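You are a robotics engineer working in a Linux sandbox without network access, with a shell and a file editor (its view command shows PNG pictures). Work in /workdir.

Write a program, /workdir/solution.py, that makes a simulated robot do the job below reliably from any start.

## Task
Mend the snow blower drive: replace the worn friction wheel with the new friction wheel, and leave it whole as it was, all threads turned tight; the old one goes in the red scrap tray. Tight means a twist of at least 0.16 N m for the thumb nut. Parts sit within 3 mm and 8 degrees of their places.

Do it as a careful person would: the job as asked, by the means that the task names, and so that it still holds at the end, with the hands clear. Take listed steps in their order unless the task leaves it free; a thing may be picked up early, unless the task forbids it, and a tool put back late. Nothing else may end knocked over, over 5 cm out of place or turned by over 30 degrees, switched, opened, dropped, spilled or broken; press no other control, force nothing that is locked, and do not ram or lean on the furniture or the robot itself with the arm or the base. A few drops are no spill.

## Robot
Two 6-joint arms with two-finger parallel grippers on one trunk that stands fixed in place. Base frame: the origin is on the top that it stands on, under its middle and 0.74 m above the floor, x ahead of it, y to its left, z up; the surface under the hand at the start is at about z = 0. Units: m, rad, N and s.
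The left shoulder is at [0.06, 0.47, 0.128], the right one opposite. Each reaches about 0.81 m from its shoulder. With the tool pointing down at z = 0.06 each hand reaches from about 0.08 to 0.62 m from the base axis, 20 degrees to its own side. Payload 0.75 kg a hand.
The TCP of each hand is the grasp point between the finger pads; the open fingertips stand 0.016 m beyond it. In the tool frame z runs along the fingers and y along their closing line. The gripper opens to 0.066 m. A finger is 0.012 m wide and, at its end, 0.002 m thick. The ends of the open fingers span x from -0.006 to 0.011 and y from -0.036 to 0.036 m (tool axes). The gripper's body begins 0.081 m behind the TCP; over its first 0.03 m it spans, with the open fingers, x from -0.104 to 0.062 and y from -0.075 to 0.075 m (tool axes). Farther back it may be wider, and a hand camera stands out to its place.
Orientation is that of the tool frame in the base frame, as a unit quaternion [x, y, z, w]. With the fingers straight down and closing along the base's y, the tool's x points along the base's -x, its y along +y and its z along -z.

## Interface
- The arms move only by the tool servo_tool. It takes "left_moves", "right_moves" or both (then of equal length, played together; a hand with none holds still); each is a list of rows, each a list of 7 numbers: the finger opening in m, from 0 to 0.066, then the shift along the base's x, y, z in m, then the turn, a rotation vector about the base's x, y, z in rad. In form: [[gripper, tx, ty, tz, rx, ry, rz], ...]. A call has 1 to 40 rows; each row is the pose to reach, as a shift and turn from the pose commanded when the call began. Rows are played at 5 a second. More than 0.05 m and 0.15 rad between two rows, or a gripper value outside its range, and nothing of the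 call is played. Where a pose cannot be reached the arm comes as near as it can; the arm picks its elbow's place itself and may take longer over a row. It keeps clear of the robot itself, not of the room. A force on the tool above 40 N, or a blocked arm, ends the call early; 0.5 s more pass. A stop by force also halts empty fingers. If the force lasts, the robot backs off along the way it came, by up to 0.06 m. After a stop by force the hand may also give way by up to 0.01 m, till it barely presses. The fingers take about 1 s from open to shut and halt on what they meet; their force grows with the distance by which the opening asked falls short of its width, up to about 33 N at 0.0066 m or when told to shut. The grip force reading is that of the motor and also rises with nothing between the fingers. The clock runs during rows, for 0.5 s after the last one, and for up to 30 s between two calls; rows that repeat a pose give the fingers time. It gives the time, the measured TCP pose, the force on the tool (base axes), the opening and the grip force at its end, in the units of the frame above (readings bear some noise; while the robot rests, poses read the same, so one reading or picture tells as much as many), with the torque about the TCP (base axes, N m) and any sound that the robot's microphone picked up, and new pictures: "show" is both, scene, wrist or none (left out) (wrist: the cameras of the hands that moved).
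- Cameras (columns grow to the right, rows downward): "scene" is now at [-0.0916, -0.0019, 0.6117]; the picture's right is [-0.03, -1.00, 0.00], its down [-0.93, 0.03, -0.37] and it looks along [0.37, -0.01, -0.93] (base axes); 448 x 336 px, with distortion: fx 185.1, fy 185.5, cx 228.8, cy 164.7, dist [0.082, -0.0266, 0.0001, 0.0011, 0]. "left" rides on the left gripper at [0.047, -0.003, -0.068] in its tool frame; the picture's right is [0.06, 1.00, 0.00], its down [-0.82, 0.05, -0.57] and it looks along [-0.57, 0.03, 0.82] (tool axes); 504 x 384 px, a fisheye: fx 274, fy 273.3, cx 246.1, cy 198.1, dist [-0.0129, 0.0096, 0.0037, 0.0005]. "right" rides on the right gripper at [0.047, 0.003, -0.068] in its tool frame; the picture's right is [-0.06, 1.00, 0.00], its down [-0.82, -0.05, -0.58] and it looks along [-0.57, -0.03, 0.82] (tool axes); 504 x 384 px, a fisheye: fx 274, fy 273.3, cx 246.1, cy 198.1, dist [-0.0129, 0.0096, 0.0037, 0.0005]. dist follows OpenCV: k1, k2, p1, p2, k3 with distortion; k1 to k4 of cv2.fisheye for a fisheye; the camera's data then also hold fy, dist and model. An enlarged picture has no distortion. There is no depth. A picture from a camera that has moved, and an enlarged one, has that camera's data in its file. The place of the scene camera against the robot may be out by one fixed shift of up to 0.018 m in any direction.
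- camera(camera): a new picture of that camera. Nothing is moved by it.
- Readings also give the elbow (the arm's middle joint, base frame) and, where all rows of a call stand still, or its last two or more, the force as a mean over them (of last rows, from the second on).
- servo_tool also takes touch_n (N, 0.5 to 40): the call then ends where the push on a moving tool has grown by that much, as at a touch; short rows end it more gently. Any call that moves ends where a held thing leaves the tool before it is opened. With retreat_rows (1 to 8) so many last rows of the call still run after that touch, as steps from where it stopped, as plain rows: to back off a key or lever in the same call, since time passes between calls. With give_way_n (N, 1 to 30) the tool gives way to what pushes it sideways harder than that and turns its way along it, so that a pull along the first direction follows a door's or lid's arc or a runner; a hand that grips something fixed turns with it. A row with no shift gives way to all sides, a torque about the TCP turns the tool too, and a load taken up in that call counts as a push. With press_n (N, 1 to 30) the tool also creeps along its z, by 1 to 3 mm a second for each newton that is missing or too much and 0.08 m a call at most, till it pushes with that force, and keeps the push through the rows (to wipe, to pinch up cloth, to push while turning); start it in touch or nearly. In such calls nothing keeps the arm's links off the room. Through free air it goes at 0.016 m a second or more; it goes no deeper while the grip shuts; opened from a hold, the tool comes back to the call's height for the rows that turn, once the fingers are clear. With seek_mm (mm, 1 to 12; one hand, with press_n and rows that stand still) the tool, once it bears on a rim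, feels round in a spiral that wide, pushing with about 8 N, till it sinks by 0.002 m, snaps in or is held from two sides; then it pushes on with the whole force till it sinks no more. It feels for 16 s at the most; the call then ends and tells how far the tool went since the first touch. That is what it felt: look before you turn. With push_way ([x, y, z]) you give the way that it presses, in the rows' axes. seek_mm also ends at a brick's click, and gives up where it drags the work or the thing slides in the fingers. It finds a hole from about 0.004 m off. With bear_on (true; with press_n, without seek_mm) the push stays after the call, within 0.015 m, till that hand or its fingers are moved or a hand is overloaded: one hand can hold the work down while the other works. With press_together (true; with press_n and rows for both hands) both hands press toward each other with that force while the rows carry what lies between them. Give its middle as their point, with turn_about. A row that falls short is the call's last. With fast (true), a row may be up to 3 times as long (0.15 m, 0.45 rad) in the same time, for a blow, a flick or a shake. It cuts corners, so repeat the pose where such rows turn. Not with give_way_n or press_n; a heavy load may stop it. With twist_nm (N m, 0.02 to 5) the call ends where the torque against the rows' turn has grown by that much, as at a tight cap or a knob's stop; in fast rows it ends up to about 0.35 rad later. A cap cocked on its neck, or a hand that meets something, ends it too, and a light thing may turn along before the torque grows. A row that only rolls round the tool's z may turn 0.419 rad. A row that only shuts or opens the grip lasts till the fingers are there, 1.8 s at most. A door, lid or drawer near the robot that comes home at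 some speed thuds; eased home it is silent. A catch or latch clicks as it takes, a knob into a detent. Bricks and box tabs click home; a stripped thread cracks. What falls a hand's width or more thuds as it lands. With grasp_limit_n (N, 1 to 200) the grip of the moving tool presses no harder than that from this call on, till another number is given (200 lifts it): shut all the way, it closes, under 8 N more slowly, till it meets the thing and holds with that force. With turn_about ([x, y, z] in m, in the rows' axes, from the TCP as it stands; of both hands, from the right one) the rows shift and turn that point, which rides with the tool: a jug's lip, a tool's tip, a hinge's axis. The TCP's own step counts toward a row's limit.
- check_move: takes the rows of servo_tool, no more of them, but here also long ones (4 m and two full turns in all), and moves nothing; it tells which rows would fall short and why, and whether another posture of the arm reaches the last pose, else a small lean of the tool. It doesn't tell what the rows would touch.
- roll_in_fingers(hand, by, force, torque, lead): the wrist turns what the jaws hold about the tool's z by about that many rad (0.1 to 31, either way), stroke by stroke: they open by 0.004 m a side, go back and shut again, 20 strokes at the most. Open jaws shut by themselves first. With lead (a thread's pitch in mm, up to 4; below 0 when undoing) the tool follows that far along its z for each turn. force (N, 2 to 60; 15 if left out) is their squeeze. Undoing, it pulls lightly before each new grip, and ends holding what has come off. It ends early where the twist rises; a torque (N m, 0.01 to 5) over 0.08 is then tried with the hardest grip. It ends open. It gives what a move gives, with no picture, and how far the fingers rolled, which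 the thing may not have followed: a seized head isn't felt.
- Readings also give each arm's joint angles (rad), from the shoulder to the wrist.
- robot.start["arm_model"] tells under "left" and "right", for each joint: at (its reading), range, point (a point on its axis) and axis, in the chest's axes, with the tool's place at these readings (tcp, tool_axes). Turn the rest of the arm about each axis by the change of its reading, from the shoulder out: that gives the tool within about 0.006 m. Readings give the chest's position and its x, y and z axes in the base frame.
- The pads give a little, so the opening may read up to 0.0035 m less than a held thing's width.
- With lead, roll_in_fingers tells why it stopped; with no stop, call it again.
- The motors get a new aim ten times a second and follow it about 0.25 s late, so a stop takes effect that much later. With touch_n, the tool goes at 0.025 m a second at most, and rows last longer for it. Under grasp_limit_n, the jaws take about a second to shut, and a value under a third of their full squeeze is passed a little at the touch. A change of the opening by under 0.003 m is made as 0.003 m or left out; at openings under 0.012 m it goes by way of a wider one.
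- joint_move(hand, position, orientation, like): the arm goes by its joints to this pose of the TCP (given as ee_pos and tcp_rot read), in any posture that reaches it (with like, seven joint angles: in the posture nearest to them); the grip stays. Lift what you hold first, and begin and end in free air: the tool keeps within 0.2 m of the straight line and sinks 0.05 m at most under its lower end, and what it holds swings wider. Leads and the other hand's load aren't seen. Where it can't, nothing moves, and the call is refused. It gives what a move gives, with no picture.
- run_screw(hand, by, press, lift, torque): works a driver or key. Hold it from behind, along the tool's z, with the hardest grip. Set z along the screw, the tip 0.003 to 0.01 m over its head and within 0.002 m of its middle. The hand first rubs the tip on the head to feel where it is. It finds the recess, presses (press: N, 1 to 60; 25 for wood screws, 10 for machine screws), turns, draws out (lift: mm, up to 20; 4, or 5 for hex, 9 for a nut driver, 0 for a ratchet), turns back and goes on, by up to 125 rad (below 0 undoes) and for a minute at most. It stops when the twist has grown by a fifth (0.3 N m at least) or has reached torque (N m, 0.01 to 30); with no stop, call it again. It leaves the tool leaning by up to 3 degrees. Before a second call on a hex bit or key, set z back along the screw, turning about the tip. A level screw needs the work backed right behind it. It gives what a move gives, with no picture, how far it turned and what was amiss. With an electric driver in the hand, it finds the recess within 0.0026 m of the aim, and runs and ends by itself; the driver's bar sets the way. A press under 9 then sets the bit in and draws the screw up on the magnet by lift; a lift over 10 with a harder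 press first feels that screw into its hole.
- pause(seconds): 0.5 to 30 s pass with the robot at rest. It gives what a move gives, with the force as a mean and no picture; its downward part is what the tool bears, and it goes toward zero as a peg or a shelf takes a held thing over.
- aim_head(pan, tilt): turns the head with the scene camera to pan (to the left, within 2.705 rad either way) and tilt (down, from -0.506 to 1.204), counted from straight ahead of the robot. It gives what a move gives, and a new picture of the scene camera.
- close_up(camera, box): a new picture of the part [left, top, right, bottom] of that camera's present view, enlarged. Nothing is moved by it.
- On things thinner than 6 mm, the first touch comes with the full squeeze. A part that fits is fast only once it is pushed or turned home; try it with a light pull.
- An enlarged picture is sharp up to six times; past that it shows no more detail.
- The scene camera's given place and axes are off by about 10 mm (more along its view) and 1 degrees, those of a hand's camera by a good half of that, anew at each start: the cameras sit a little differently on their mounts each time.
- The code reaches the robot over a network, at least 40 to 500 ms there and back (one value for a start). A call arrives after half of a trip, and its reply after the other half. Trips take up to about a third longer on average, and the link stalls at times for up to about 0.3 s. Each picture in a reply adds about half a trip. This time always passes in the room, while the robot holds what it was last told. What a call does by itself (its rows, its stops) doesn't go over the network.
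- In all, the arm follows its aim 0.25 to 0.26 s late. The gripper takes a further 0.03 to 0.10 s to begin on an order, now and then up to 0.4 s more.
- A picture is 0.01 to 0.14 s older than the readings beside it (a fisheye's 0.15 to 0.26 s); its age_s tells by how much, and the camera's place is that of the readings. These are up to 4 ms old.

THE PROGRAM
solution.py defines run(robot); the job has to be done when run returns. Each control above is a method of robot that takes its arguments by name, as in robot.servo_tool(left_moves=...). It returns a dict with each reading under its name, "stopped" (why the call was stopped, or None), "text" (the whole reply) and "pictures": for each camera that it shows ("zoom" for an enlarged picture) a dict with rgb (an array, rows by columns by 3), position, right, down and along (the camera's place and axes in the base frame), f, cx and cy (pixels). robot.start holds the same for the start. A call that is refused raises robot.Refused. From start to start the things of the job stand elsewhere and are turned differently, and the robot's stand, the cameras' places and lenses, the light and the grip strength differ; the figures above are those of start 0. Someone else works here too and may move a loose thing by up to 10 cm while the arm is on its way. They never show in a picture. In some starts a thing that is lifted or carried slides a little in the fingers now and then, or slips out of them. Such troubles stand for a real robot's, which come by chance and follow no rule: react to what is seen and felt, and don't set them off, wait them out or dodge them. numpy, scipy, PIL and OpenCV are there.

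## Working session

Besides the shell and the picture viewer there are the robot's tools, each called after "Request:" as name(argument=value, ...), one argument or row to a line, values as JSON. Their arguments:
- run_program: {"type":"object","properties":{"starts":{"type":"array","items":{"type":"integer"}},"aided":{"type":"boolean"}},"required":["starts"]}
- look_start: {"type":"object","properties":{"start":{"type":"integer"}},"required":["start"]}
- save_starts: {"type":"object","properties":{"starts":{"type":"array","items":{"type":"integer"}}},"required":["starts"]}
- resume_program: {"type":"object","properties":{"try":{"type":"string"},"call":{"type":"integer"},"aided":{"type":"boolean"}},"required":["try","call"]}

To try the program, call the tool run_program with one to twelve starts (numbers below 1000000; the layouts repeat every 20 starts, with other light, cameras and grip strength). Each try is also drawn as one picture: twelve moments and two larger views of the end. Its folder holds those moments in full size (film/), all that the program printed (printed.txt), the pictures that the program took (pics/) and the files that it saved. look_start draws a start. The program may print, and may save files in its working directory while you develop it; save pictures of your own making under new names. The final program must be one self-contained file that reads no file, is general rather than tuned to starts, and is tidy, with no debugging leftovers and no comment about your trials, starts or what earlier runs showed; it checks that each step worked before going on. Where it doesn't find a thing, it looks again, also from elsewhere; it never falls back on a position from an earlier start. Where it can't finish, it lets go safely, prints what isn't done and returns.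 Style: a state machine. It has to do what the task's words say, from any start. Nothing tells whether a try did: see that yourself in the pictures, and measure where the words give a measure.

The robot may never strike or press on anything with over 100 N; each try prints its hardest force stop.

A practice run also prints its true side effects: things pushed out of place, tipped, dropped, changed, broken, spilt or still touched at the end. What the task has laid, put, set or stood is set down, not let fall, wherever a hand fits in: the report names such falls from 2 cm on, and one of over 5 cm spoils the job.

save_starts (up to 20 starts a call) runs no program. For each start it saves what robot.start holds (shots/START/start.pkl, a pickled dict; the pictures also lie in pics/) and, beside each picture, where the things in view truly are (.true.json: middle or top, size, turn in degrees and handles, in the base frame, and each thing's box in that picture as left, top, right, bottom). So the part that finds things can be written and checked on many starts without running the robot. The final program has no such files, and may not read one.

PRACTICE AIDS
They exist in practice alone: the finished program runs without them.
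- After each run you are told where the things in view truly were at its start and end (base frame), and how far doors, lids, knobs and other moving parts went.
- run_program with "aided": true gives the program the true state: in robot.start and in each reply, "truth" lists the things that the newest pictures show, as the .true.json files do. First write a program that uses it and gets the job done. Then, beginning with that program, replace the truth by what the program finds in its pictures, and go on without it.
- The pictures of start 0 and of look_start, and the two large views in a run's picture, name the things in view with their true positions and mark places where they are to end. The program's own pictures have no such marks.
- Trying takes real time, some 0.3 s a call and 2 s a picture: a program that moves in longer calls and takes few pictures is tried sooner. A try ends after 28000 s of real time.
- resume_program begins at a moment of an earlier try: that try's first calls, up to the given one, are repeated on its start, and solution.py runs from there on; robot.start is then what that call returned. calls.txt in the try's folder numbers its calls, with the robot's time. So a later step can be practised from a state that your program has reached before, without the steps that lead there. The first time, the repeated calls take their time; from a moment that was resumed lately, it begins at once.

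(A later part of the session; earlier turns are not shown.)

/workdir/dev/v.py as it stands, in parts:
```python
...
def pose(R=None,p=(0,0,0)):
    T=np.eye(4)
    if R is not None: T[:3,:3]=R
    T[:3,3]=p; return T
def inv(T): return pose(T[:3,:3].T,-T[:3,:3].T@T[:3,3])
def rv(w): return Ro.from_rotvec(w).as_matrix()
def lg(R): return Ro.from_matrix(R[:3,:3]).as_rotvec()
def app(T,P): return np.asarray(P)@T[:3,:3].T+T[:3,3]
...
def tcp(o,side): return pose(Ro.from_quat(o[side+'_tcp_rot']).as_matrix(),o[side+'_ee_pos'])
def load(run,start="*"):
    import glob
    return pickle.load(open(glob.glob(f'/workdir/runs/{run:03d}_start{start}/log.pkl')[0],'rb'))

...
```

View /workdir/pics/m.png

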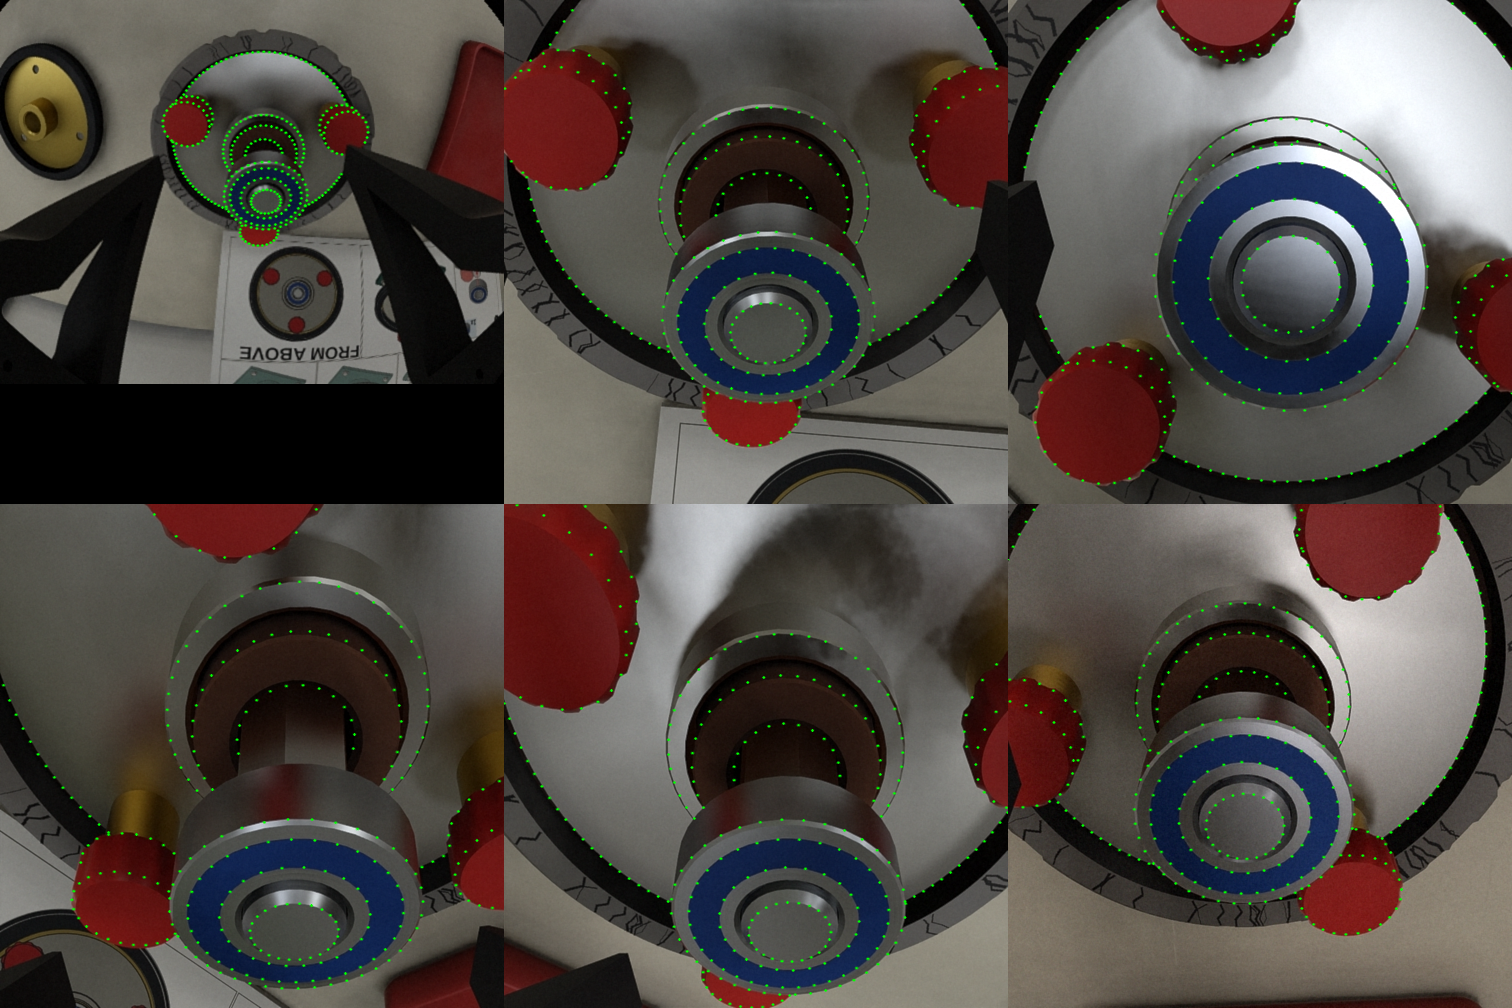

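```bash
cd /workdir/dev; cat >> v.py <<'E'

class Kin:
    def __init__(s,start,side):
        m=start['arm_model'][side]; s.idx=[0,1,3,4,5,6]
        s.at=np.array(m['at'])[s.idx]; s.pt=np.array(m['point'])[s.idx]+start['chest position']; a=np.array(m['axis'])[s.idx]; s.ax=a/np.linalg.norm(a,axis=1,keepdims=True)
        s.T0=pose(Ro.from_matrix(np.array(m['tool_axes']).T).as_matrix(),np.array(m['tcp'])+start['chest position'])
    def fk(s,q,jac=False):
        T=np.eye(4); A=[];P=[]
        for i in range(6):
            A.append(T[:3,:3]@s.ax[i]); P.append(app(T,s.pt[i])); R=rv(s.ax[i]*(q[i]-s.at[i])); T=T@pose(R,s.pt[i]-R@s.pt[i])
        T=T@s.T0
        if not jac: return T
        A=np.array(A); return T,np.vstack([np.cross(A,T[:3,3]-np.array(P)).T,A.T])
    def ik(s,G,q):
        q=np.array(q,float)
        for _ in range(30):
            T,J=s.fk(q,True); e=np.r_[G[:3,3]-T[:3,3],lg(G@inv(T))]; q+=np.linalg.solve(J.T@J+1e-6*np.eye(6),J.T@e)
        return q
E
cat > a3.py <<'E'
from v import *
for run,s in ((4,0),(5,14)):
  L=load(run,s); K=Kin(L[0][2],'right'); C=tcp(L[0][2],'right'); qp=np.array(L[0][2]['right_joint angles'])[K.idx]
  for i,(n,k,o) in enumerate(L):
    if n!='servo_tool' or 'right_moves' not in k: continue
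    r=np.array(k['right_moves'][-1]); C=pose(rv(r[4:])@C[:3,:3],C[:3,3]+r[1:4])
    q=np.array(o['right_joint angles'])[K.idx]; G=tcp(o,'right'); T=K.fk(q); qc=K.ik(C,q)
    print(i,'fk',((T-G)[:3,3]*1e3).round(1),'lag mrad',((qc-q)*1e3).round(0),'dq',((q-qp)*1e3).round(0)); qp=q
E
python3 a3.py
```

```text
1 fk [-0.2 -0.   0. ] lag mrad [  2.  11. -28.   3.   6.   5.] dq [ 368.  396. -161.    0. -241.  368.]
2 fk [-0.1 -0.2 -0. ] lag mrad [ 2. 11. -9.  4.  5.  3.] dq [   0.   11.  100.   -1. -128.    2.]
4 fk [ 0.1 -0.2  0.1] lag mrad [  0.   9. -12.   4.   6.   1.] dq [0. 3. 1. 0. 0. 0.]
5 fk [-0.1 -0.1 -0.1] lag mrad [ -2.   9. -15.   4.   7.  -1.] dq [0. 2. 0. 0. 0. 0.]
6 fk [0.1 0.2 0.3] lag mrad [ -4.   9. -17.   4.   8.  -3.] dq [ 0.  2. -1.  0.  0.  0.]
7 fk [-0.  -0.   0.4] lag mrad [ -5.  10. -20.   4.   7.  -5.] dq [0. 1. 0. 0. 2. 0.]
8 fk [-0.  -0.3 -0.3] lag mrad [ -6.  10. -22.   4.   8.  -7.] dq [-1.  2.  0.  0.  0.  0.]
9 fk [-0.2  0.2  0.1] lag mrad [ -6.   8. -23.   4.   8.  -7.] dq [-2.  4. -2.  0.  0. -2.]
10 fk [-0.5 -0.1  0. ] lag mrad [ -5.   7. -20.   4.   6.  -6.] dq [ 0.  3. -7.  0.  4.  0.]
11 fk [-0.3  0.1 -0.3] lag mrad [ -4.   8. -23.   4.   7.  -5.] dq [ 0.  2. -2.  0.  0.  0.]
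12 fk [-0.6  0.   0.5] lag mrad [ -3.  10. -24.   4.   8.  -3.] dq [ 0.  1. -3.  0.  1.  0.]
13 fk [-0.5  0.3  0.4] lag mrad [ -1.  11. -26.   4.   9.  -2.] dq [ 0.  2. -2.  0.  0.  0.]
14 fk [-0.5  0.1  0.3] lag mrad [ -0.  10. -26.   4.   9.  -1.] dq [ 0.  4. -5.  0.  2.  0.]
15 fk [-0.4  0.2 -0.3] lag mrad [  1.   8. -23.   4.   6.   0.] dq [ 0.  5. -7.  0.  4.  0.]
16 fk [-0.2  0.4 -0.1] lag mrad [  1.   7. -18.   4.   3.   0.] dq [ 0.  2. -2.  0.  0.  0.]
17 fk [-0.3  0.2 -0.3] lag mrad [  1.   7. -16.   4.   4.   0.] dq [ 0.  0.  0.  0. -4.  0.]
18 fk [-0.3 -0.  -0.2] lag mrad [  1.   7. -13.   4.   4.   0.] dq [ 0.  0.  0.  0. -3.  0.]
19 fk [0.  0.  0.2] lag mrad [  1.   8. -10.   4.   4.   0.] dq [ 0.  0.  0.  0. -4.  0.]
20 fk [-0.2 -0.   0.1] lag mrad [ 1.  7. -8.  4.  4.  0.] dq [ 0.  1.  0.  0. -3.  0.]
21 fk [ 0.1 -0.2  0. ] lag mrad [ 1.  6. -5.  4.  1.  0.] dq [0. 2. 0. 0. 0. 0.]
22 fk [-0.2 -0.6 -0.4] lag mrad [  1.   5. -10.   4.   4.   0.] dq [0. 0. 2. 0. 0. 0.]
23 fk [-0.2 -0.5 -0.2] lag mrad [  1.   5. -12.   4.   4.   0.] dq [0. 0. 0. 0. 3. 0.]
24 fk [ 0.1 -0.1  0.4] lag mrad [  1.   4. -13.   4.   8.   0.] dq [ 0.  0. -2.  0.  0.  0.]
25 fk [ 0.  -0.2  0.4] lag mrad [  1.   4. -16.   4.   9.   0.] dq [0. 0. 0. 0. 2. 0.]
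26 fk [0.1 0.1 0.5] lag mrad [  1.   4. -18.   4.   9.   0.] dq [0. 0. 0. 0. 3. 0.]
27 fk [-0.  -0.2  0.4] lag mrad [  1.   3. -21.   4.   8.   0.] dq [0. 0. 0. 0. 4. 0.]
28 fk [ 0.3 -0.   0.7] lag mrad [  1.   3. -20.   4.   6.   0.] dq [ 0.  0. -4.  0.  5.  0.]
29 fk [ 0.2 -0.3 -0.4] lag mrad [  1.   0. -23.   4.   7.   0.] dq [0. 2. 0. 0. 2. 0.]
30 fk [-0.3  0.2  0.3] lag mrad [  3. -15.  -3.   0.   4.  -6.] dq [   2.  -12.   28.    3.  -16. -489.]
31 fk [-0.4 -0.1 -0.2] lag mrad [  3. -13.  -9. -10.  -0.   2.] dq [   0.   -2.    6.   10.    4. -508.]
32 fk [-0.5  0.3 -0.2] lag mrad [  3. -13.  -7. -16. -10.   1.] dq [   0.    0.   -2.    6.   10. -569.]
33 fk [0.1 0.2 0.9] lag mrad [  6. -11.   4. -18. -23.   6.] dq [  -2.   -2.  -11.    1.   12. -635.]
34 fk [0.2 0.2 0.8] lag mrad [  5. -11.   4. -16.  -8.  16.] dq [  0.   0.   0.  -1. -14. 620.]
35 fk [-0.2  0.1  0. ] lag mrad [  5. -11. -10.  -7.   7.  10.] dq [   0.    0.   14.   -9.  -15. 1076.]
36 fk [0.1 0.2 0.1] lag mrad [  3. -11. -10.   3.   8.   5.] dq [  2.   0.   0.  -9.  -2. 505.]
37 fk [ 0.1 -0.1  0.7] lag mrad [ -5. -10. -10.  18.  -4.  -3.] dq [  8.  -2.   0. -15.  12. 708.]
38 fk [ 0.4 -0.1  0.7] lag mrad [ -5. -10.  -2.  17. -17.  -6.] dq [  0.   0.  -7.   0.  12. 873.]
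39 fk [ 0.2 -0.2  0.2] lag mrad [-5. -9. -7.  6.  5. -9.] dq [    0.     0.     4.    12.   -21. -1567.]
1 fk [ 0.1 -0.4 -0.2] lag mrad [-10.  13.   5.  13.  -6.  -4.] dq [-847. -200.  523.  -14. -354.  721.]
4 fk [-0.  -0.3 -0.3] lag mrad [ 2. 22. -6. -4.  0. -0.] dq [ -12.   85.  260.   17. -349. -974.]
5 fk [-0.4 -0.3 -0.5] lag mrad [ 2. 22. -8. -4.  0. -0.] dq [0. 0. 2. 0. 0. 0.]
9 fk [0.5 0.1 0.4] lag mrad [ 2. 17. -8. -4. -5. -0.] dq [0. 5. 0. 0. 5. 0.]
11 fk [ 0.5 -0.3  0.5] lag mrad [ 3. 17. -8. -2. -3.  4.] dq [-1.  0.  0. -2. -2. -4.]
13 fk [-0.3  0.   0. ] lag mrad [  3.  17. -10.  -1.  -1.   4.] dq [ 0.  0.  2. -1. -2.  0.]
17 fk [-0.1  0.   0.1] lag mrad [  3.  17. -10.  -6.  -1.   7.] dq [ 0.  0.  0.  5.  0. -3.]
19 fk [0.5 0.  0.1] lag mrad [ 10.  -2.  -9. -10.  -7.   2.] dq [ 277. -241.  -98.    3.  363. -311.]
20 fk [ 0.   0.  -0.4] lag mrad [ -1.  11. -27.   4.   6.   1.] dq [ 853.  721. -733.  -13.    4.  843.]
23 fk [ 0.   0.3 -0. ] lag mrad [  3. -23.   7. -17. -12.   5.] dq [  -92.   -15.     7.    20.    26. -1662.]
26 fk [0.6 0.1 0.4] lag mrad [ -1.  13. -33.  -8.  14.   6.] dq [  -2.  427. -592.   93.  531.  793.]
29 fk [-0.2 -0.2 -0.2] lag mrad [  7. -12.  -8. -14.   3.  17.] dq [   96.  -625.  1027.  -318. -1243.   180.]
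32 fk [ 0.2  0.3 -0.2] lag mrad [-12.   2. -20.  11.   2.   6.] dq [ 131.  430. -676. -249.  937. 1584.]
35 fk [0.7 0.  0.6] lag mrad [  0.  -9.   4.  -4. -31.  -6.] dq [ -351.  -208.   307.   865.  -363. -3487.]
38 fk [ 0.3 -0.4 -0.4] lag mrad [ 11.   5. -19. -16.   4.   9.] dq [ 150.   51. -300. -392.  279. 1728.]
39 fk [ 0.   0.2 -0.2] lag mrad [  7.  -8.   6. -16.  -8.   6.] dq [-331. -625.  808.    0. -183. -332.]
40 fk [-0.3 -0.1 -0.3] lag mrad [  9.  19.   0. -19. -13.  18.] dq [  -9.  -11.  377.    3. -382.  -19.]
43 fk [-0.3  0.2  0.3] lag mrad [  3.  29. -10.   1.   2.  11.] dq [ 292.  -17.  196. -680. -361. 1559.]
46 fk [-0.3  0.1 -0.2] lag mrad [  5.   4.  -3.   5. -34.  -8.] dq [ -606.   117.  -105.  1296.   219. -3255.]
```

```bash
cd /workdir/dev; cat > p1_vision.py <<'E'
import cv2
import numpy as np
from scipy.spatial.transform import Rotation

MM = 1e-3
DEG = np.pi / 180
UP = np.array([0.0, 0.0, 1.0])


# ---------------------------------------------------------------- rigid motions

def pose(rot=None, at=(0, 0, 0)):
    T = np.eye(4)
    if rot is not None:
        T[:3, :3] = rot
    T[:3, 3] = at
    return T


def inverse(T):
    return pose(T[:3, :3].T, -T[:3, :3].T @ T[:3, 3])


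def turn(vector):
    return Rotation.from_rotvec(vector).as_matrix()


def rotvec(T):
    return Rotation.from_matrix(T[:3, :3]).as_rotvec()


def carry(T, points):
    return np.asarray(points, float) @ T[:3, :3].T + T[:3, 3]


def motion(x):
    return pose(turn(x[3:]), x[:3])


def flat(at, yaw=0.0):
    return pose(turn(UP * yaw), at)


def yaw_of(T):
    return np.arctan2(T[1, 0], T[0, 0])


def tilt_of(T):
    return np.arccos(np.clip(T[2, 2], -1, 1))


def moved(T, shift):
    return pose(T[:3, :3], T[:3, 3] + shift)


def difference(A, B):
    """The shift and the turn (base axes) that take pose B to pose A."""
    return np.r_[A[:3, 3] - B[:3, 3], rotvec(A[:3, :3] @ B[:3, :3].T)]


def displaced(T, x):
    return pose(turn(x[3:]) @ T[:3, :3], T[:3, 3] + x[:3])


def wrap(angle, period=2 * np.pi):
    return (angle + period / 2) % period - period / 2


def norm(v):
    return np.linalg.norm(v, axis=-1)


def unit(v):
    return v / (norm(v)[..., None] + 1e-12)


# ---------------------------------------------------------------- pictures

class View:
    """A picture with its camera. `place` is the camera's pose in the base frame."""

    def __init__(self, picture):
        self.rgb = picture['rgb']
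        axes = np.array([picture['right'], picture['down'], picture['along']], float).T
        self.place = pose(Rotation.from_matrix(axes).as_matrix(), picture['position'])
        self.f = np.array([picture['f'], picture.get('fy', picture['f'])])
        self.c = np.array([picture['cx'], picture['cy']])
        self.model = picture.get('model')
        self.dist = np.array(picture.get('dist', np.zeros(5)), float)
        self.fingers = None
        self.cues = {}

    def pixels(self, points):
        """Projects points given in the camera's frame."""
        xy, z, k = points[..., :2], points[..., 2:], self.dist
        if self.model == 'fisheye':
            r = norm(xy)[..., None] + 1e-12
            a = np.arctan2(r, z)
            b = a * a
            q = xy / r * a * (1 + b * (k[0] + b * (k[1] + b * (k[2] + b * k[3]))))
        else:
            q = xy / np.maximum(z, 1e-4)
            if self.model:
                b = np.minimum((q * q).sum(-1, keepdims=True), 2.5)
                q = q * (1 + b * (k[0] + b * k[1]) + 2 * (q @ k[[3, 2]])[..., None]) + b * k[[3, 2]]
        return q * self.f + self.c

    def rays(self, uv):
        """Directions, in the base frame, in which these pixels look."""
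        uv = np.asarray(uv, float).reshape(-1, 1, 2)
        K = np.array([[self.f[0], 0, self.c[0]], [0, self.f[1], self.c[1]], [0, 0, 1]])
        if self.model == 'fisheye':
            q = cv2.fisheye.undistortPoints(uv, K, self.dist[:4])
        else:
            q = cv2.undistortPoints(uv, K, self.dist)
        return unit(np.c_[q.reshape(-1, 2), np.ones(len(q))]) @ self.place[:3, :3].T

    def project(self, points):
        return self.pixels(carry(inverse(self.place), points))

    def on_level(self, uv, z):
        d, eye = self.rays(uv), self.place[:3, 3]
        return eye + d * ((z - eye[2]) / np.minimum(d[:, 2], -1e-3))[:, None]

    def shows(self, points):
        """Which points (base frame) lie inside the picture and not behind the hand's own fingers."""
        local = carry(inverse(self.place), points)
        uv = self.pixels(local)
        size = np.array(self.rgb.shape[1::-1])
        seen = (local[..., 2] > 0.01) & (uv > 4).all(-1) & (uv < size - 5).all(-1)
        if self.fingers is not None:
            for planes in self.fingers:
                seen &= (unit(local) @ planes.T < -0.012).any(-1)
        return seen

    def cue(self, name):
        """The picture as one number a pixel: how light, red, blue, golden or green it is."""
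        if name not in self.cues:
            r, g, b = cv2.split(cv2.GaussianBlur(self.rgb.astype(np.float32), (0, 0), 0.7))
            total = r + g + b + 90
            self.cues[name] = {'light': lambda: np.sqrt(total / 3 - 26) / 6,
                               'red': lambda: 2.5 * (r - g) / total,
                               'blue': lambda: 2.5 * (b - r) / total,
                               'gold': lambda: 3.5 * (g - b) / total,
                               'green': lambda: 4.0 * (g - r) / total}[name]()
        return self.cues[name]

    def sample(self, name, uv):
        uv = uv.astype(np.float32)
        return cv2.remap(self.cue(name), uv[..., 0], uv[..., 1], cv2.INTER_LINEAR,
                         borderMode=cv2.BORDER_REPLICATE)


CUES = ('light', 'red', 'blue', 'gold', 'green')
EDGE = np.dtype([('at', float, 3), ('along', float, 3), ('out', float, 3), ('cue', int), ('sign', int),
                 ('rank', int), ('far', bool), ('tag', 'U8')])


def edge(at, along, out, cue, sign, rank=0, far=False, tag=''):
    """Points of an outline. sign is +1 where the cue falls outward, -1 where it rises, 0 for either.
    Rank 0 is used to find a thing, higher ranks only to refine; `far` edges show only as a silhouette."""
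    e = np.zeros(len(at), EDGE)
    e['at'], e['along'], e['out'] = at, along, out
    e['cue'], e['sign'], e['rank'], e['far'], e['tag'] = CUES.index(cue), sign, rank, far, tag
    return e


def ring(radius, z, cue, sign, rank=0, far=False, at=(0, 0), tag=''):
    """A level circle; lengths in mm."""
    a = np.linspace(0, 2 * np.pi, int(np.clip(3 * radius, 24, 120)), endpoint=False)
    out = np.c_[np.cos(a), np.sin(a), 0 * a]
    return edge((np.r_[at, z] + radius * out) * MM, np.cross(UP, out), out, cue, sign, rank, far, tag)


def line(a, b, out, count, cue, sign, rank=0, tag=''):
    """A straight edge; lengths in mm."""
    a, b = np.array(a, float), np.array(b, float)
    share = (np.arange(count)[:, None] + 1) / (count + 1)
    return edge((a + (b - a) * share) * MM, unit(b - a), out, cue, sign, rank, tag=tag)


class Shape:
    """What can be seen of a thing: its edges, the upright tubes (x, y, bore, radius, foot, top; mm)
    that make up its body, and the posts (x, y, radius, foot, top, cue, sign, rank) whose sides show."""

    def __init__(self, edges=(), tubes=(), posts=()):
        self.edges = np.concatenate([np.zeros(0, EDGE), *edges])
        self.tubes, self.posts = list(tubes), list(posts)

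    def __add__(self, other):
        return Shape([self.edges, other.edges], self.tubes + other.tubes, self.posts + other.posts)

    def shifted(self, x, y, z):
        edges = self.edges.copy()
        edges['at'] += np.array([x, y, z]) * MM
        return Shape([edges], [(a + x, b + y, c, d, e + z, f + z) for a, b, c, d, e, f in self.tubes],
                     [(a + x, b + y, c, d + z, e + z, *rest) for a, b, c, d, e, *rest in self.posts])

    def hides(self, points, eye):
        """Which points the body hides from the eye (all in the shape's frame)."""
        hidden = np.zeros(len(points), bool)
        d = eye - points
        rise = np.where(np.abs(d[:, 2]) < 1e-9, 1e-9, d[:, 2])
        skin = 0.2 * MM
        for x, y, bore, radius, foot, top in np.reshape(self.tubes, (-1, 6)) * MM:
            ends = (np.array([[foot + skin], [top - skin]]) - points[:, 2]) / rise
            t0, t1 = np.clip(np.sort(ends, axis=0), 0, 1)
            q = points[:, :2] - (x, y)
            nearest = np.clip(-(q * d[:, :2]).sum(1) / (norm(d[:, :2]) ** 2 + 1e-12), t0, t1)
            r0, r1, least = (norm(q + d[:, :2] * t[:, None]) for t in (t0, t1, nearest))
            hidden |= (t1 > t0) & (least < radius - skin) & (np.maximum(r0, r1) > (bore + skin) * (bore > 0))
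        return hidden

    def outline(self, eye):
        """The edges that can be seen from the eye (in the shape's frame)."""
        edges = [self.edges]
        for x, y, radius, foot, top, cue, sign, rank in self.posts:
            to_eye = eye[:2] / MM - (x, y)
            if norm(to_eye) > 1.5 * radius:
                for side in (-1, 1):
                    a = np.arctan2(to_eye[1], to_eye[0]) + side * np.arccos(radius / norm(to_eye))
                    out = np.array([np.cos(a), np.sin(a), 0])
                    edges.append(line((x, y, foot) + radius * out, (x, y, top) + radius * out, out,
                                      int(np.clip(top - foot, 4, 20) // 1.5), cue, sign, rank, tag='post'))
        e = np.concatenate(edges)
        e = e[~(e['far'] & (((eye - e['at']) * e['out']).sum(1) > 0))]
        return e[~self.hides(e['at'], eye)]


def seen_edges(view, shape, T, others=()):
    """The edges of a shape at pose T that the picture should show; `others` are (shape, pose) in the way."""
    eye = view.place[:3, 3]
    e = shape.outline(carry(inverse(T), eye))
    points = carry(T, e['at'])
    keep = view.shows(points)
    for other, place in others:
        keep &= ~other.hides(carry(inverse(place), points), carry(inverse(place), eye))
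    return e[keep]


def measure(view, e, T, reach):
    """Looks across each expected edge for the real one; gives its pixel, the normal and whether it was found."""
    uv = view.project(carry(T, e['at']))
    along = unit(view.project(carry(T, e['at'] + 1e-4 * e['along'])) - uv)
    normal = along[:, ::-1] * (1, -1)
    normal *= np.sign(((view.project(carry(T, e['at'] + 1e-4 * e['out'])) - uv) * normal).sum(1))[:, None]
    t = np.arange(-reach - 1.5, reach + 1.6, 0.5)
    profile = np.zeros((len(e), len(t)))
    for cue in np.unique(e['cue']):
        k = e['cue'] == cue
        profile[k] = view.sample(CUES[cue], uv[k, None] + normal[k, None] * t[:, None])
    step, t = (profile[:, :-4] - profile[:, 4:]) / 2, t[2:-2]
    step = np.where(e['sign'][:, None] == 0, np.abs(step), step * e['sign'][:, None])
    best = np.argmax((step * (1 - 0.4 * (t / reach) ** 2))[:, 1:-1], axis=1) + 1
    a, b, c = (step[np.arange(len(e)), best + i] for i in (-1, 0, 1))
    found = (b > 0.02) & (b >= a) & (b >= c)
    offset = t[best] + 0.25 * (a - c) / np.minimum(a - 2 * b + c, -1e-6)
    return uv + normal * (offset * found)[:, None], normal, found


class Fit:
    """Moves a shape from a guessed pose until its edges lie on those in one or more pictures.

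    `spread` is how far the guess may be off: shifts and turns in the frame `pivot`.
    `slack` is how far (m) an edge may lie from its guessed place."""

    def __init__(self, views, shapes, guess, spread, pivot=None, slack=0.006, others=()):
        views, shapes = (x if isinstance(x, list) else [x] for x in (views, shapes))
        pivot = guess if pivot is None else pivot
        self.place = lambda x: pivot @ motion(x) @ inverse(pivot) @ guess
        prior = np.diag(1 / np.square(spread))
        x = np.zeros(6)
        centre = carry(guess, shapes[0].edges['at'].mean(0))
        reach = max(3.0, slack * views[0].f[0] / norm(centre - views[0].place[:3, 3]))
        reaches = [reach]
        while reaches[-1] > 2:
            reaches.append(max(2, reaches[-1] * 0.62))
        for reach in reaches + [2]:
            rank = 0 if reach > 7 else 1 if reach > 3 else 2
            sets = []
            for view, shape in zip(views, shapes):
                e = seen_edges(view, shape, self.place(x), others)
                e = e[e['rank'] <= rank]
                if len(e):
                    sets.append((view, e, *measure(view, e, self.place(x), reach)))
            if not sets:
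                break
            found = np.concatenate([s[4] for s in sets])
            for scale in np.array([0.6, 0.3, 0.22]) * reach:
                r = self.misses(sets, x)
                J = np.array([self.misses(sets, x + h) - r for h in 1e-6 * np.eye(6)]).T * 1e6
                weighted = J.T * found / (scale ** 2 + r ** 2) / 4
                x = x - np.linalg.solve(weighted @ J + prior, weighted @ r + prior @ x)
        self.x, self.pose = x, self.place(x)
        self.edges, self.hit, self.doubt = np.zeros(0, EDGE), np.zeros(0, bool), np.array(spread)
        if sets:
            self.edges = np.concatenate([s[1] for s in sets])
            self.hit = found & (np.abs(self.misses(sets, x)) < 1.3)
            self.doubt = np.sqrt(np.diag(np.linalg.inv(weighted @ J + prior)))

    def misses(self, sets, x):
        T = self.place(x)
        return np.concatenate([((view.project(carry(T, e['at'])) - uv) * normal).sum(1)
                               for view, e, uv, normal, _ in sets])

    def share(self, tag=None, least=12):
        """The share of the main edges, or of those with a tag, that were found where they belong."""
        k = self.edges['rank'] == 0 if tag is None else self.edges['tag'] == tag
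        return self.hit[k].sum() / max(k.sum(), least)


def contrast(view, e, points, width):
    """For each row of points (base frame) of the edges e, from -1 to 1: how well the picture bears them out."""
    inner, outer = (view.project(points + s * width * e['out']) for s in (-1, 1))
    seen = view.shows(points)
    score = np.zeros(points.shape[:-1])
    for cue in np.unique(e['cue']):
        k = e['cue'] == cue
        score[:, k] = view.sample(CUES[cue], inner[:, k]) - view.sample(CUES[cue], outer[:, k])
    score = np.where(e['sign'] == 0, np.abs(score) * 2, score * e['sign'])
    return (np.clip(score / 0.3, -1, 1) * seen).sum(1) / np.maximum(seen.sum(1), 0.6 * len(e))


def search(view, shape, guess, span, step, yaws=(0.0,), count=3):
    """Tries a shape at level shifts (and yaws) from a guessed pose; gives the best (score, pose) pairs."""
    ticks = np.arange(-span, span + step / 2, step)
    shifts = np.stack(np.meshgrid(ticks, ticks, [0.0]), -1).reshape(-1, 3)
    shifts = shifts[norm(shifts) <= span + step]
    found = []
    for yaw in yaws:
        T = guess @ flat((0, 0, 0), yaw)
        e = shape.outline(carry(inverse(T), view.place[:3, 3]))
        e = e[e['rank'] == 0]
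        e = e[::len(e) // 70 + 1]
        e['out'] = e['out'] @ T[:3, :3].T
        points = carry(T, e['at'])
        scores = np.concatenate([contrast(view, e, points + part[:, None], 0.8 * step)
                                 for part in np.array_split(shifts, len(shifts) // 3000 + 1)])
        found += [(scores[i], moved(T, shifts[i])) for i in np.argsort(-scores)[:40 * count]]
    best = []
    for score, T in sorted(found, key=lambda f: -f[0]):
        if len(best) < count and all(norm((T - other)[:3, 3]) > 4 * step for _, other in best):
            best.append((score, T))
    return best
E
cat > p2_parts.py <<'E'


# ---------------------------------------------------------------- the parts (mm, each from its own underside)

THIRD = 2 * np.pi / 3
STUDS = [(50 * np.cos(k * THIRD), 50 * np.sin(k * THIRD)) for k in range(3)]

BEARING = Shape([ring(17.05, 12, 'blue', 1, tag='bearing'), ring(12.0, 12, 'blue', -1, 1, tag='bearing'),
                 ring(20, 11.5, 'light', 0, 2, far=True)], [(0, 0, 8.7, 19.8, 0, 12)])
NUT = Shape([ring(12.85, 31.6, 'red', 1, far=True, tag='nut'), ring(12.85, 19.9, 'red', 1, tag='nut')],
            [(0, 0, 0, 12.85, 19.9, 32), (0, 0, 0, 8, 0, 20)], [(0, 0, 13, 20, 31, 'red', 1, 1)])
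PLATE = Shape([ring(61.5, 3, 'light', 1, tag='plate'), ring(25.4, 15.8, 'light', 0, 2)],
              [(0, 0, 21, 61.5, 0, 3), (0, 0, 21, 25.4, 0, 16)])
WORN = Shape([ring(20.2, 22.7, 'red', 1, 2), ring(11.4, 22.7, 'light', 0, 2)],
             [(0, 0, 11.4, 20.2, 0, 24), (0, 0, 11.4, 64, 0, 3), (0, 0, 64, 75.5, 0, 16)])
SHAFT = Shape([ring(7.0, 119.3, 'light', 0, 2)], [(0, 0, 0, 8.5, 50, 118), (0, 0, 0, 10.5, 50, 105)])

FINGER_TIP = [(9.1, 1.6, 15.2), (9.1, 0, 15.2), (-0.5, 0, 14.9)]
FINGER_SIDES = [((16.25, 16.85, -20), FINGER_TIP[0]), (FINGER_TIP[1], FINGER_TIP[2]),
                (FINGER_TIP[2], (-22.4, 6.05, -45))]
FINGER_INSIDE = np.array([3, 12, -15])


def finger_sides(width):
    """For each finger, the straight edges (tool frame, mm) of its outline in the hand's camera, and a point in it."""
    for side in (-1, 1):
        def put(p):
            return (np.array(p) + (0, width / MM / 2, 0)) * (1, side, 1)
        yield [(put(a), put(b)) for a, b in FINGER_SIDES], put(FINGER_INSIDE)


def finger_planes(width, mount):
    """For each finger, the inward normals (camera frame) of the planes that bound what it hides."""
    for sides, inside in finger_sides(width):
        normals = np.array([unit(np.cross(*carry(inverse(mount), np.array(s) * MM))) for s in sides])
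        yield normals * np.sign(normals @ carry(inverse(mount), inside * MM))[:, None]


def finger_shape(width, mount):
    edges = []
    for (sides, _), planes in zip(finger_sides(width), finger_planes(width, mount)):
        for (a, b), inward, count in zip(sides, planes, (25, 6, 25)):
            edges.append(line(a, b, -mount[:3, :3] @ inward, count, 'light', -1))
    return Shape(edges)
E
cat > p3_hand.py <<'E'


# ---------------------------------------------------------------- an arm with its gripper and camera

OPEN = 0.066
JOINTS = [0, 1, 3, 4, 5, 6]
FRICTION_BAND = np.array([0.005, 0.009, 0.009, 0.006, 0.005, 0.004])
CAMERA_MOUNT = {'left': pose(turn([-0.4895, -0.4618, 1.4596]), [0.0470, -0.0028, -0.0690]),
                'right': pose(turn([-0.4688, -0.4982, 1.5750]), [0.0471, 0.0028, -0.0686])}


def pointing_down(heading, lean=0.0):
    """Tool axes with the camera looking toward `heading`; `lean` swings the fingers that way, too."""
    return turn(UP * heading) @ turn([0, np.pi - lean, 0])


def heading_of(tool):
    return np.arctan2(-tool[0, 1], tool[1, 1])


class Trouble(Exception):
    """A step did not work."""


class Hand:
    """Poses given to and by a hand are true ones: the motors' readings plus the error that its camera has seen."""

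    def __init__(self, link, side):
        self.link, self.side = link, side
        model, chest = link.last['arm_model'][side], np.array(link.last['chest position'])
        self.zero = np.array(model['at'])[JOINTS]
        self.limits = np.array(model['range'])[JOINTS]
        self.hinges = np.array(model['point'])[JOINTS] + chest
        self.axes = unit(np.array(model['axis'])[JOINTS])
        self.tool_at_zero = pose(Rotation.from_matrix(np.array(model['tool_axes']).T).as_matrix(),
                                 model['tcp'] + chest)
        self.shoulder = self.hinges[1]
        self.mount = CAMERA_MOUNT[side]
        self.error = np.zeros(6)
        self.friction = np.zeros(6)
        self.opening = OPEN

    def read(self, name):
        return np.array(self.link.last[f'{self.side}_{name}'])

    @property
    def joints(self):
        return self.read('joint angles')[JOINTS]

    @property
    def reading(self):
        return pose(Rotation.from_quat(self.read('tcp_rot')).as_matrix(), self.read('ee_pos'))

    @property
    def tool(self):
        return displaced(self.reading, self.error)

    @property
    def width(self):
        return float(self.read('width'))

    def azimuth(self, at):
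        return np.arctan2(at[1] - self.shoulder[1], at[0] - self.shoulder[0])

    def forward(self, q):
        """The tool's pose and its Jacobian at these joint angles."""
        T, axes, hinges = np.eye(4), [], []
        for axis, hinge, angle in zip(self.axes, self.hinges, q - self.zero):
            axes.append(T[:3, :3] @ axis)
            hinges.append(carry(T, hinge))
            rot = turn(axis * angle)
            T = T @ pose(rot, hinge - rot @ hinge)
        T = T @ self.tool_at_zero
        return T, np.vstack([np.cross(axes, T[:3, 3] - hinges).T, np.transpose(axes)])

    def solve(self, target, q):
        """Joint angles near q for a tool pose, and by how much they miss it."""
        for _ in range(40):
            T, J = self.forward(q)
            miss = difference(target, T)
            if norm(miss) < 1e-5:
                break
            step = np.linalg.solve(J.T @ J + 1e-5 * np.eye(6), J.T @ miss)
            q = q + step * min(1, 0.4 / norm(step))
        return q, norm(miss)

    def servo(self, rows, **options):
        before = self.joints
        reply = self.link.call('servo_tool', **{f'{self.side}_moves': np.asarray(rows, float).tolist()}, **options)
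        change = self.joints - before
        self.friction = np.where(np.abs(change) > 0.003, np.sign(change), self.friction)
        return reply

    def move(self, target, step=0.03, rest=1, exact=False, **options):
        """Goes straight toward a tool pose. `exact` first takes up the joints' friction, for fine moves."""
        start = self.reading
        goal = pose(turn(-self.error[3:]) @ target[:3, :3], target[:3, 3] - self.error[:3])
        way = difference(goal, start)
        before = self.joints
        if exact:
            J = self.forward(before)[1]
            wanted = np.linalg.solve(J.T @ J + 1e-6 * np.eye(6), J.T @ way)
            extra = FRICTION_BAND * (np.sign(wanted) - self.friction) * np.clip(np.abs(wanted) / 0.0015 - 0.4, 0, 1)
            way, friction = way + J @ extra, self.friction
        count = int(max(1, np.ceil(norm(way[:3]) / step), np.ceil(norm(way[3:]) / 0.13)))
        count = min(count, 40 - rest)
        rows = [[self.opening, *way * min(1, k / count)] for k in range(1, count + rest + 1)]
        reply = self.servo(rows, **options)
        if exact:
            left_over = wanted + extra - (self.joints - before)
            self.friction = np.clip(friction + left_over / FRICTION_BAND, -1, 1)
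        return reply

    def settle(self, target, near=0.6 * MM, tries=4):
        """Corrects until the tool is at a pose, level errors counting most."""
        for _ in range(tries):
            miss = difference(target, self.tool)
            if norm(miss * (1, 1, 0.5, 0.06, 0.06, 0.06)) < near:
                break
            self.move(target, exact=True)

    def grip(self, opening, rest=2, **options):
        self.opening = opening
        return self.servo([[opening, 0, 0, 0, 0, 0, 0]] * rest, **options)

    def view_of(self, picture):
        view = View(picture)
        view.reading = view.place @ inverse(CAMERA_MOUNT[self.side])
        view.reading[:3, 3] = self.reading[:3, 3]
        view.tool = displaced(view.reading, self.error)
        view.place = view.tool @ self.mount
        view.fingers = list(finger_planes(self.width, self.mount))
        return view

    def look(self):
        return self.view_of(self.link.call('camera', camera=self.side)['pictures'][self.side])

    def calibrate(self):
        """Finds how the camera sits on the hand from the outline of the fingers at two openings."""
        views, shapes = [], []
        for opening in (0.03, OPEN):
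            self.grip(opening, rest=4)
            view = self.look()
            view.place, view.fingers = self.mount, None
            views.append(view)
            shapes.append(finger_shape(self.width, self.mount))
        fit = Fit(views, shapes, np.eye(4), [0.004, 0.004, 0.007, 0.008, 0.008, 0.008], self.mount, slack=0.011)
        if fit.share() > 0.6:
            self.mount = inverse(fit.pose) @ self.mount
        return fit

    def correct(self, view, seen, true):
        """Takes in that a thing which truly has one pose was seen at another."""
        tool = true @ inverse(seen) @ view.tool
        self.error = difference(tool, view.reading)
        view.tool, view.place = tool, tool @ self.mount


class Link:
    """The robot, with its newest readings."""

    def __init__(self, robot):
        self.robot, self.last = robot, dict(robot.start)

    def call(self, name, **arguments):
        reply = getattr(self.robot, name)(**arguments)
        self.last.update(reply)
        return reply
E
cat > devtools.py <<'E'
import pickle, time, glob, sys, numpy as np, cv2
np.set_printoptions(precision=4,suppress=True,linewidth=170)
class Rec:
    def __init__(s,robot):
        s.r=robot; s.log=[('start',{},robot.start)]; s.start=robot.start; s.Refused=robot.Refused; s.n=0
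    def __getattr__(s,n):
        if n.startswith('__'): raise AttributeError(n)
        def f(**k):
            t=time.time(); o=getattr(s.r,n)(**k); o['wall']=time.time()-t
            s.log.append((n,k,o)); s.n+=1
            return o
        return f
    def save(s): pickle.dump(s.log,open('log.pkl','wb'))
def extra(o):
    keys=('time','left_','right_','chest','head pan','right joints allow','left joints allow')
    return [l for l in o['text'].split('\n') if not l.startswith(keys)]
def overlay(S,view,shape,T,others=(),fit=None):
    im=view.rgb[...,::-1].copy(); e=S['seen_edges'](view,shape,T,others)
    hit=np.ones(len(e),bool)
    if fit is not None: e,hit=fit.edges,fit.hit
    for u,h in zip(view.project(S['carry'](T,e['at'])),hit): cv2.circle(im,tuple(np.round(u*16).astype(int)),11,(0,255,0) if h else (255,0,255),-1,cv2.LINE_AA,4)
    return im
E
cat > x1.py <<'E'

import sys; sys.path.insert(0,'/workdir/dev')
from devtools import *
def drive_shape(bearing=True,nuts=(0,1,2)):
    s=SHAFT+WORN.shifted(0,0,50)+PLATE.shifted(0,0,53)
    if bearing: s=s+BEARING.shifted(0,0,105)
    for k in nuts: s=s+NUT.shifted(*STUDS[k],56)
    return s
def run(robot):
    r=Rec(robot)
    try: main(r)
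    finally: r.save()
def main(r):
    link=Link(r); h=Hand(link,'right'); o=Hand(link,'left')
    tr=lambda n:[(x['centre'],x['yaw'],x['tilt']) for x in link.last['truth'] if x['name']==n]
    c=np.array(tr('ball bearing')[0][0])*[1,1,0]; D=flat(c)
    def say(t,G=None):
        print(r.n,t,'tool',((h.tool[:3,3]-c)*1e3).round(1),'' if G is None else 'miss %s'%(difference(G,h.tool)*[1e3,1e3,1e3,57,57,57]).round(1),'F',h.read('wrist_force'),'T',h.read('torque'),'w',h.width,h.read('grasp_force'),link.last['stopped'],extra(link.last))
    def loc(shape,slack=0.006):
        v=h.look(); f=Fit(v,shape,D,[.005,.005,.005,.04,.04,.08],pose(None,v.tool[:3,3]),slack=slack); h.correct(v,f.pose,D)
        print(r.n,'loc',round(f.share(),2),(h.error*[1e3,1e3,1e3,57.3,57.3,57.3]).round(2),(f.doubt*[1e3,1e3,1e3,57.3,57.3,57.3]).round(2))
    f=h.calibrate(); print('mount',f.share(),f.x)
    az=h.azimuth(c)
    G=pose(pointing_down(az),c+[0,0,0.17]); h.move(G); say('hover',G); loc(drive_shape(),0.016); loc(drive_shape())
    G=pose(pointing_down(az),c+[0,0,0.145])@pose(None,[-0.002,0,0]); h.move(G,exact=True); say('hover',G); h.settle(G); say('settled',G); loc(drive_shape()); h.settle(G); say('settled',G)
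    G=moved(G,[0,0,-0.028]); h.move(G,step=0.01,exact=True); say('down',G); h.settle(G); say('settled',G); loc(drive_shape())
    h.grip(0.0,rest=3); say('grip',G); loc(drive_shape())
    for k in range(3):
        G=moved(G,[0,0,0.012]); h.move(G,step=0.005,exact=True); say('lift',G); h.look(); print(tr('ball bearing'))
    P=pose(pointing_down(az),c+[0.08,-0.17,0.15]); h.move(P); h.look()
    P=moved(P,[0,0,-0.115]); h.move(P); say('low',P); h.look(); print(tr('ball bearing'))
    P=moved(P,[0,0,-0.035]); h.move(P,step=0.004,touch_n=4); say('touch',P); h.look(); print(tr('ball bearing'))
    h.grip(0.06); say('open'); h.move(moved(h.tool,[0,0,0.15])); h.look(); print(tr('ball bearing'))
    n=c+np.r_[STUDS[2],0]*MM; S=drive_shape(False)
    hd=az
    h.grip(0.042)
    G=pose(pointing_down(hd),n+[0,0,0.15]); h.move(G); loc(S)
    G=pose(pointing_down(hd),n+[0,0,0.115]); h.move(G,exact=True); h.settle(G); loc(S); h.settle(G); say('settled',G)
    G=pose(pointing_down(hd),n+[0,0,0.086]); h.move(G,step=0.01,exact=True); say('down',G); h.settle(G); loc(S); h.settle(G); say('settled',G)
    h.grip(0.0,rest=3); say('grip',G); loc(S)
    for k in range(4):
        rep=link.call('roll_in_fingers',hand='right',by=-6.28,force=30,lead=-1.25); say('roll',G); print(h.joints, 'wall',rep['wall'], link.last['time']); loc(S); print(tr('thumb nut'))
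E
cat > build.sh <<'E'
#!/bin/bash
cd /workdir/dev; cat p1_vision.py p2_parts.py p3_hand.py "$@" > ../solution.py; python3 -m py_compile ../solution.py
E
chmod +x build.sh; ./build.sh x1.py
```

```text
(no output)
```

Request:
run_program(
  starts=[0],
  aided=true,
)

```text
start 0: the program ran to its end; ended at 401 s after 70 calls; force stops 0; side effects: none; picture: runs/006_start0/film.png
truly, at the start (base frame, m): new friction wheel middle [0.067, -0.276, 0.012], turned 172.0 degrees; clamp plate middle [0.29, -0.1, 0.061], turned -90.0 degrees; thumb nut middle [0.34, -0.1, 0.073], turned -90.0 degrees; thumb nut middle [0.265, -0.057, 0.073], turned -90.0 degrees; thumb nut middle [0.265, -0.143, 0.073], turned -90.0 degrees; ball bearing middle [0.29, -0.1, 0.111], turned -90.0 degrees; worn friction wheel middle [0.29, -0.1, 0.062], turned -90.0 degrees; scrap top [0.28, 0.17, 0.004], turned -90.0 degrees; red scrap tray middle [0.28, 0.17, 0.013], turned -90.0 degrees; leaflet middle [0.534, 0.114, 0.133], turned -82.0 degrees
truly, at the end (base frame, m): new friction wheel middle [0.067, -0.276, 0.012], turned 172.0 degrees; clamp plate middle [0.291, -0.099, 0.061], turned -90.0 degrees; thumb nut middle [0.34, -0.1, 0.073], turned -90.0 degrees; thumb nut middle [0.265, -0.057, 0.073], turned -90.0 degrees; thumb nut middle [0.265, -0.143, 0.077], turned 116.0 degrees; ball bearing middle [0.368, -0.272, 0.006], turned -89.0 degrees; worn friction wheel middle [0.291, -0.099, 0.062], turned -90.0 degrees; scrap top [0.28, 0.17, 0.004], turned -90.0 degrees; red scrap tray middle [0.28, 0.17, 0.013], turned -90.0 degrees; leaflet middle [0.534, 0.114, 0.133], turned -82.0 degrees
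0.44 -0.89 -0.8   3.18] [0.15 0.14 0.2  0.16 0.18 0.1 ]
53 settled tool [-26.3 -44.5 114.9] miss [ 1.3  1.2  0.1  0.2 -0.4  0.3] F [ 0.4  0.6 -2.4] T [-0.01 -0.06 -0.05] w 0.0419 0.1 None []
54 down tool [-24.5 -43.8  86.7] miss [-0.5  0.5 -0.7  0.   0.2 -0.1] F [0.  0.3 1.3] T [-0.03  0.06 -0.06] w 0.0419 0.1 None []
56 loc 0.59 [ 1.87  2.29 -1.04 -0.79 -0.84  3.35] [0.12 0.12 0.18 0.15 0.15 0.1 ]
60 settled tool [-24.1 -44.1  84.6] miss [-0.9  0.8  1.4 -0.   0.1  0. ] F [1.5 2.3 0. ] T [-0.03  0.05 -0.05] w 0.0419 0.1 None []
61 grip tool [-25.6 -43.7  84.5] miss [ 0.6  0.4  1.5 -0.1 -0.1 -0.2] F [ 1.8  2.7 -0.2] T [-0.04 -0.02 -0.07] w 0.0254 32.5 None []
62 loc 0.62 [ 1.87  2.05 -0.56 -0.9  -0.92  3.39] [0.17 0.14 0.18 0.19 0.2  0.16]
63 roll tool [-26.4 -37.5  86.4] miss [  1.4  -5.9  -0.4  -0.7   0.3 -50. ] F [-0.5 -0.8  0.4] T [ 0.02 -0.01 -0.04] w 0.0653 0.0 None ['fingers rolled: -5.079', 'strokes: 6']
[ 1.007  0.178  1.827  0.031  1.121 -0.838] wall 22.190292358398438 177.0
64 loc 0.67 [ 1.16  1.31 -0.82 -0.89 -0.56  3.41] [0.08 0.1  0.15 0.15 0.13 0.1 ]
[([0.34, -0.1, 0.073], -90.0, 0), ([0.265, -0.057, 0.073], -90.0, 0), ([0.265, -0.143, 0.074], -139.0, 0)]
65 roll tool [-27.1 -37.3  89.8] miss [  2.1  -6.   -3.8  -1.7   0.  -48.2] F [-0.7 -1.6 -0.4] T [-0.01 -0.02  0.  ] w 0.0653 0.1 None ['fingers rolled: -3.508', 'strokes: 6']
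[ 1.004  0.171  1.826  0.042  1.122 -0.815] wall 32.26058530807495 285.8
66 loc 0.62 [ 0.9   1.11 -1.33 -0.51 -0.77  3.16] [0.1  0.11 0.18 0.16 0.15 0.11]
[([0.34, -0.1, 0.073], -90.0, 0), ([0.265, -0.057, 0.073], -90.0, 0), ([0.265, -0.143, 0.075], 118.0, 0)]
67 roll tool [-25.6 -43.   88.5] miss [  0.6  -0.3  -2.5  -3.    0.1 -46.6] F [ 0.1 -0.1 -0.4] T [-0.01  0.01  0.01] w 0.0394 0.0 None ['fingers rolled: -6.283', 'strokes: 5']
[ 0.984  0.155  1.848  0.063  1.107 -0.82 ] wall 18.254311561584473 334.9
68 loc 0.5 [ 0.66  0.98 -2.15  0.02 -0.92  3.06] [0.11 0.15 0.29 0.28 0.17 0.11]
[([0.34, -0.1, 0.073], -90.0, 0), ([0.265, -0.057, 0.073], -90.0, 0), ([0.265, -0.143, 0.076], 121.0, 0)]
69 roll tool [-26.3 -40.5  96.2] miss [  1.3  -2.8 -10.2  -3.7   0.7 -44.1] F [-0.8  0.3  0.3] T [ 0.01 -0.01  0.01] w 0.0653 0.1 None ['fingers rolled: -6.283', 'strokes: 4']
[ 0.99   0.145  1.831  0.061  1.126 -0.771] wall 21.804317235946655 400.0
70 loc 0.59 [ 0.61  0.82 -1.75  0.17 -0.92  3.07] [0.11 0.15 0.23 0.23 0.15 0.11]
[([0.34, -0.1, 0.073], -90.0, 0), ([0.265, -0.057, 0.073], -90.0, 0), ([0.265, -0.143, 0.077], 116.0, 0)]
```

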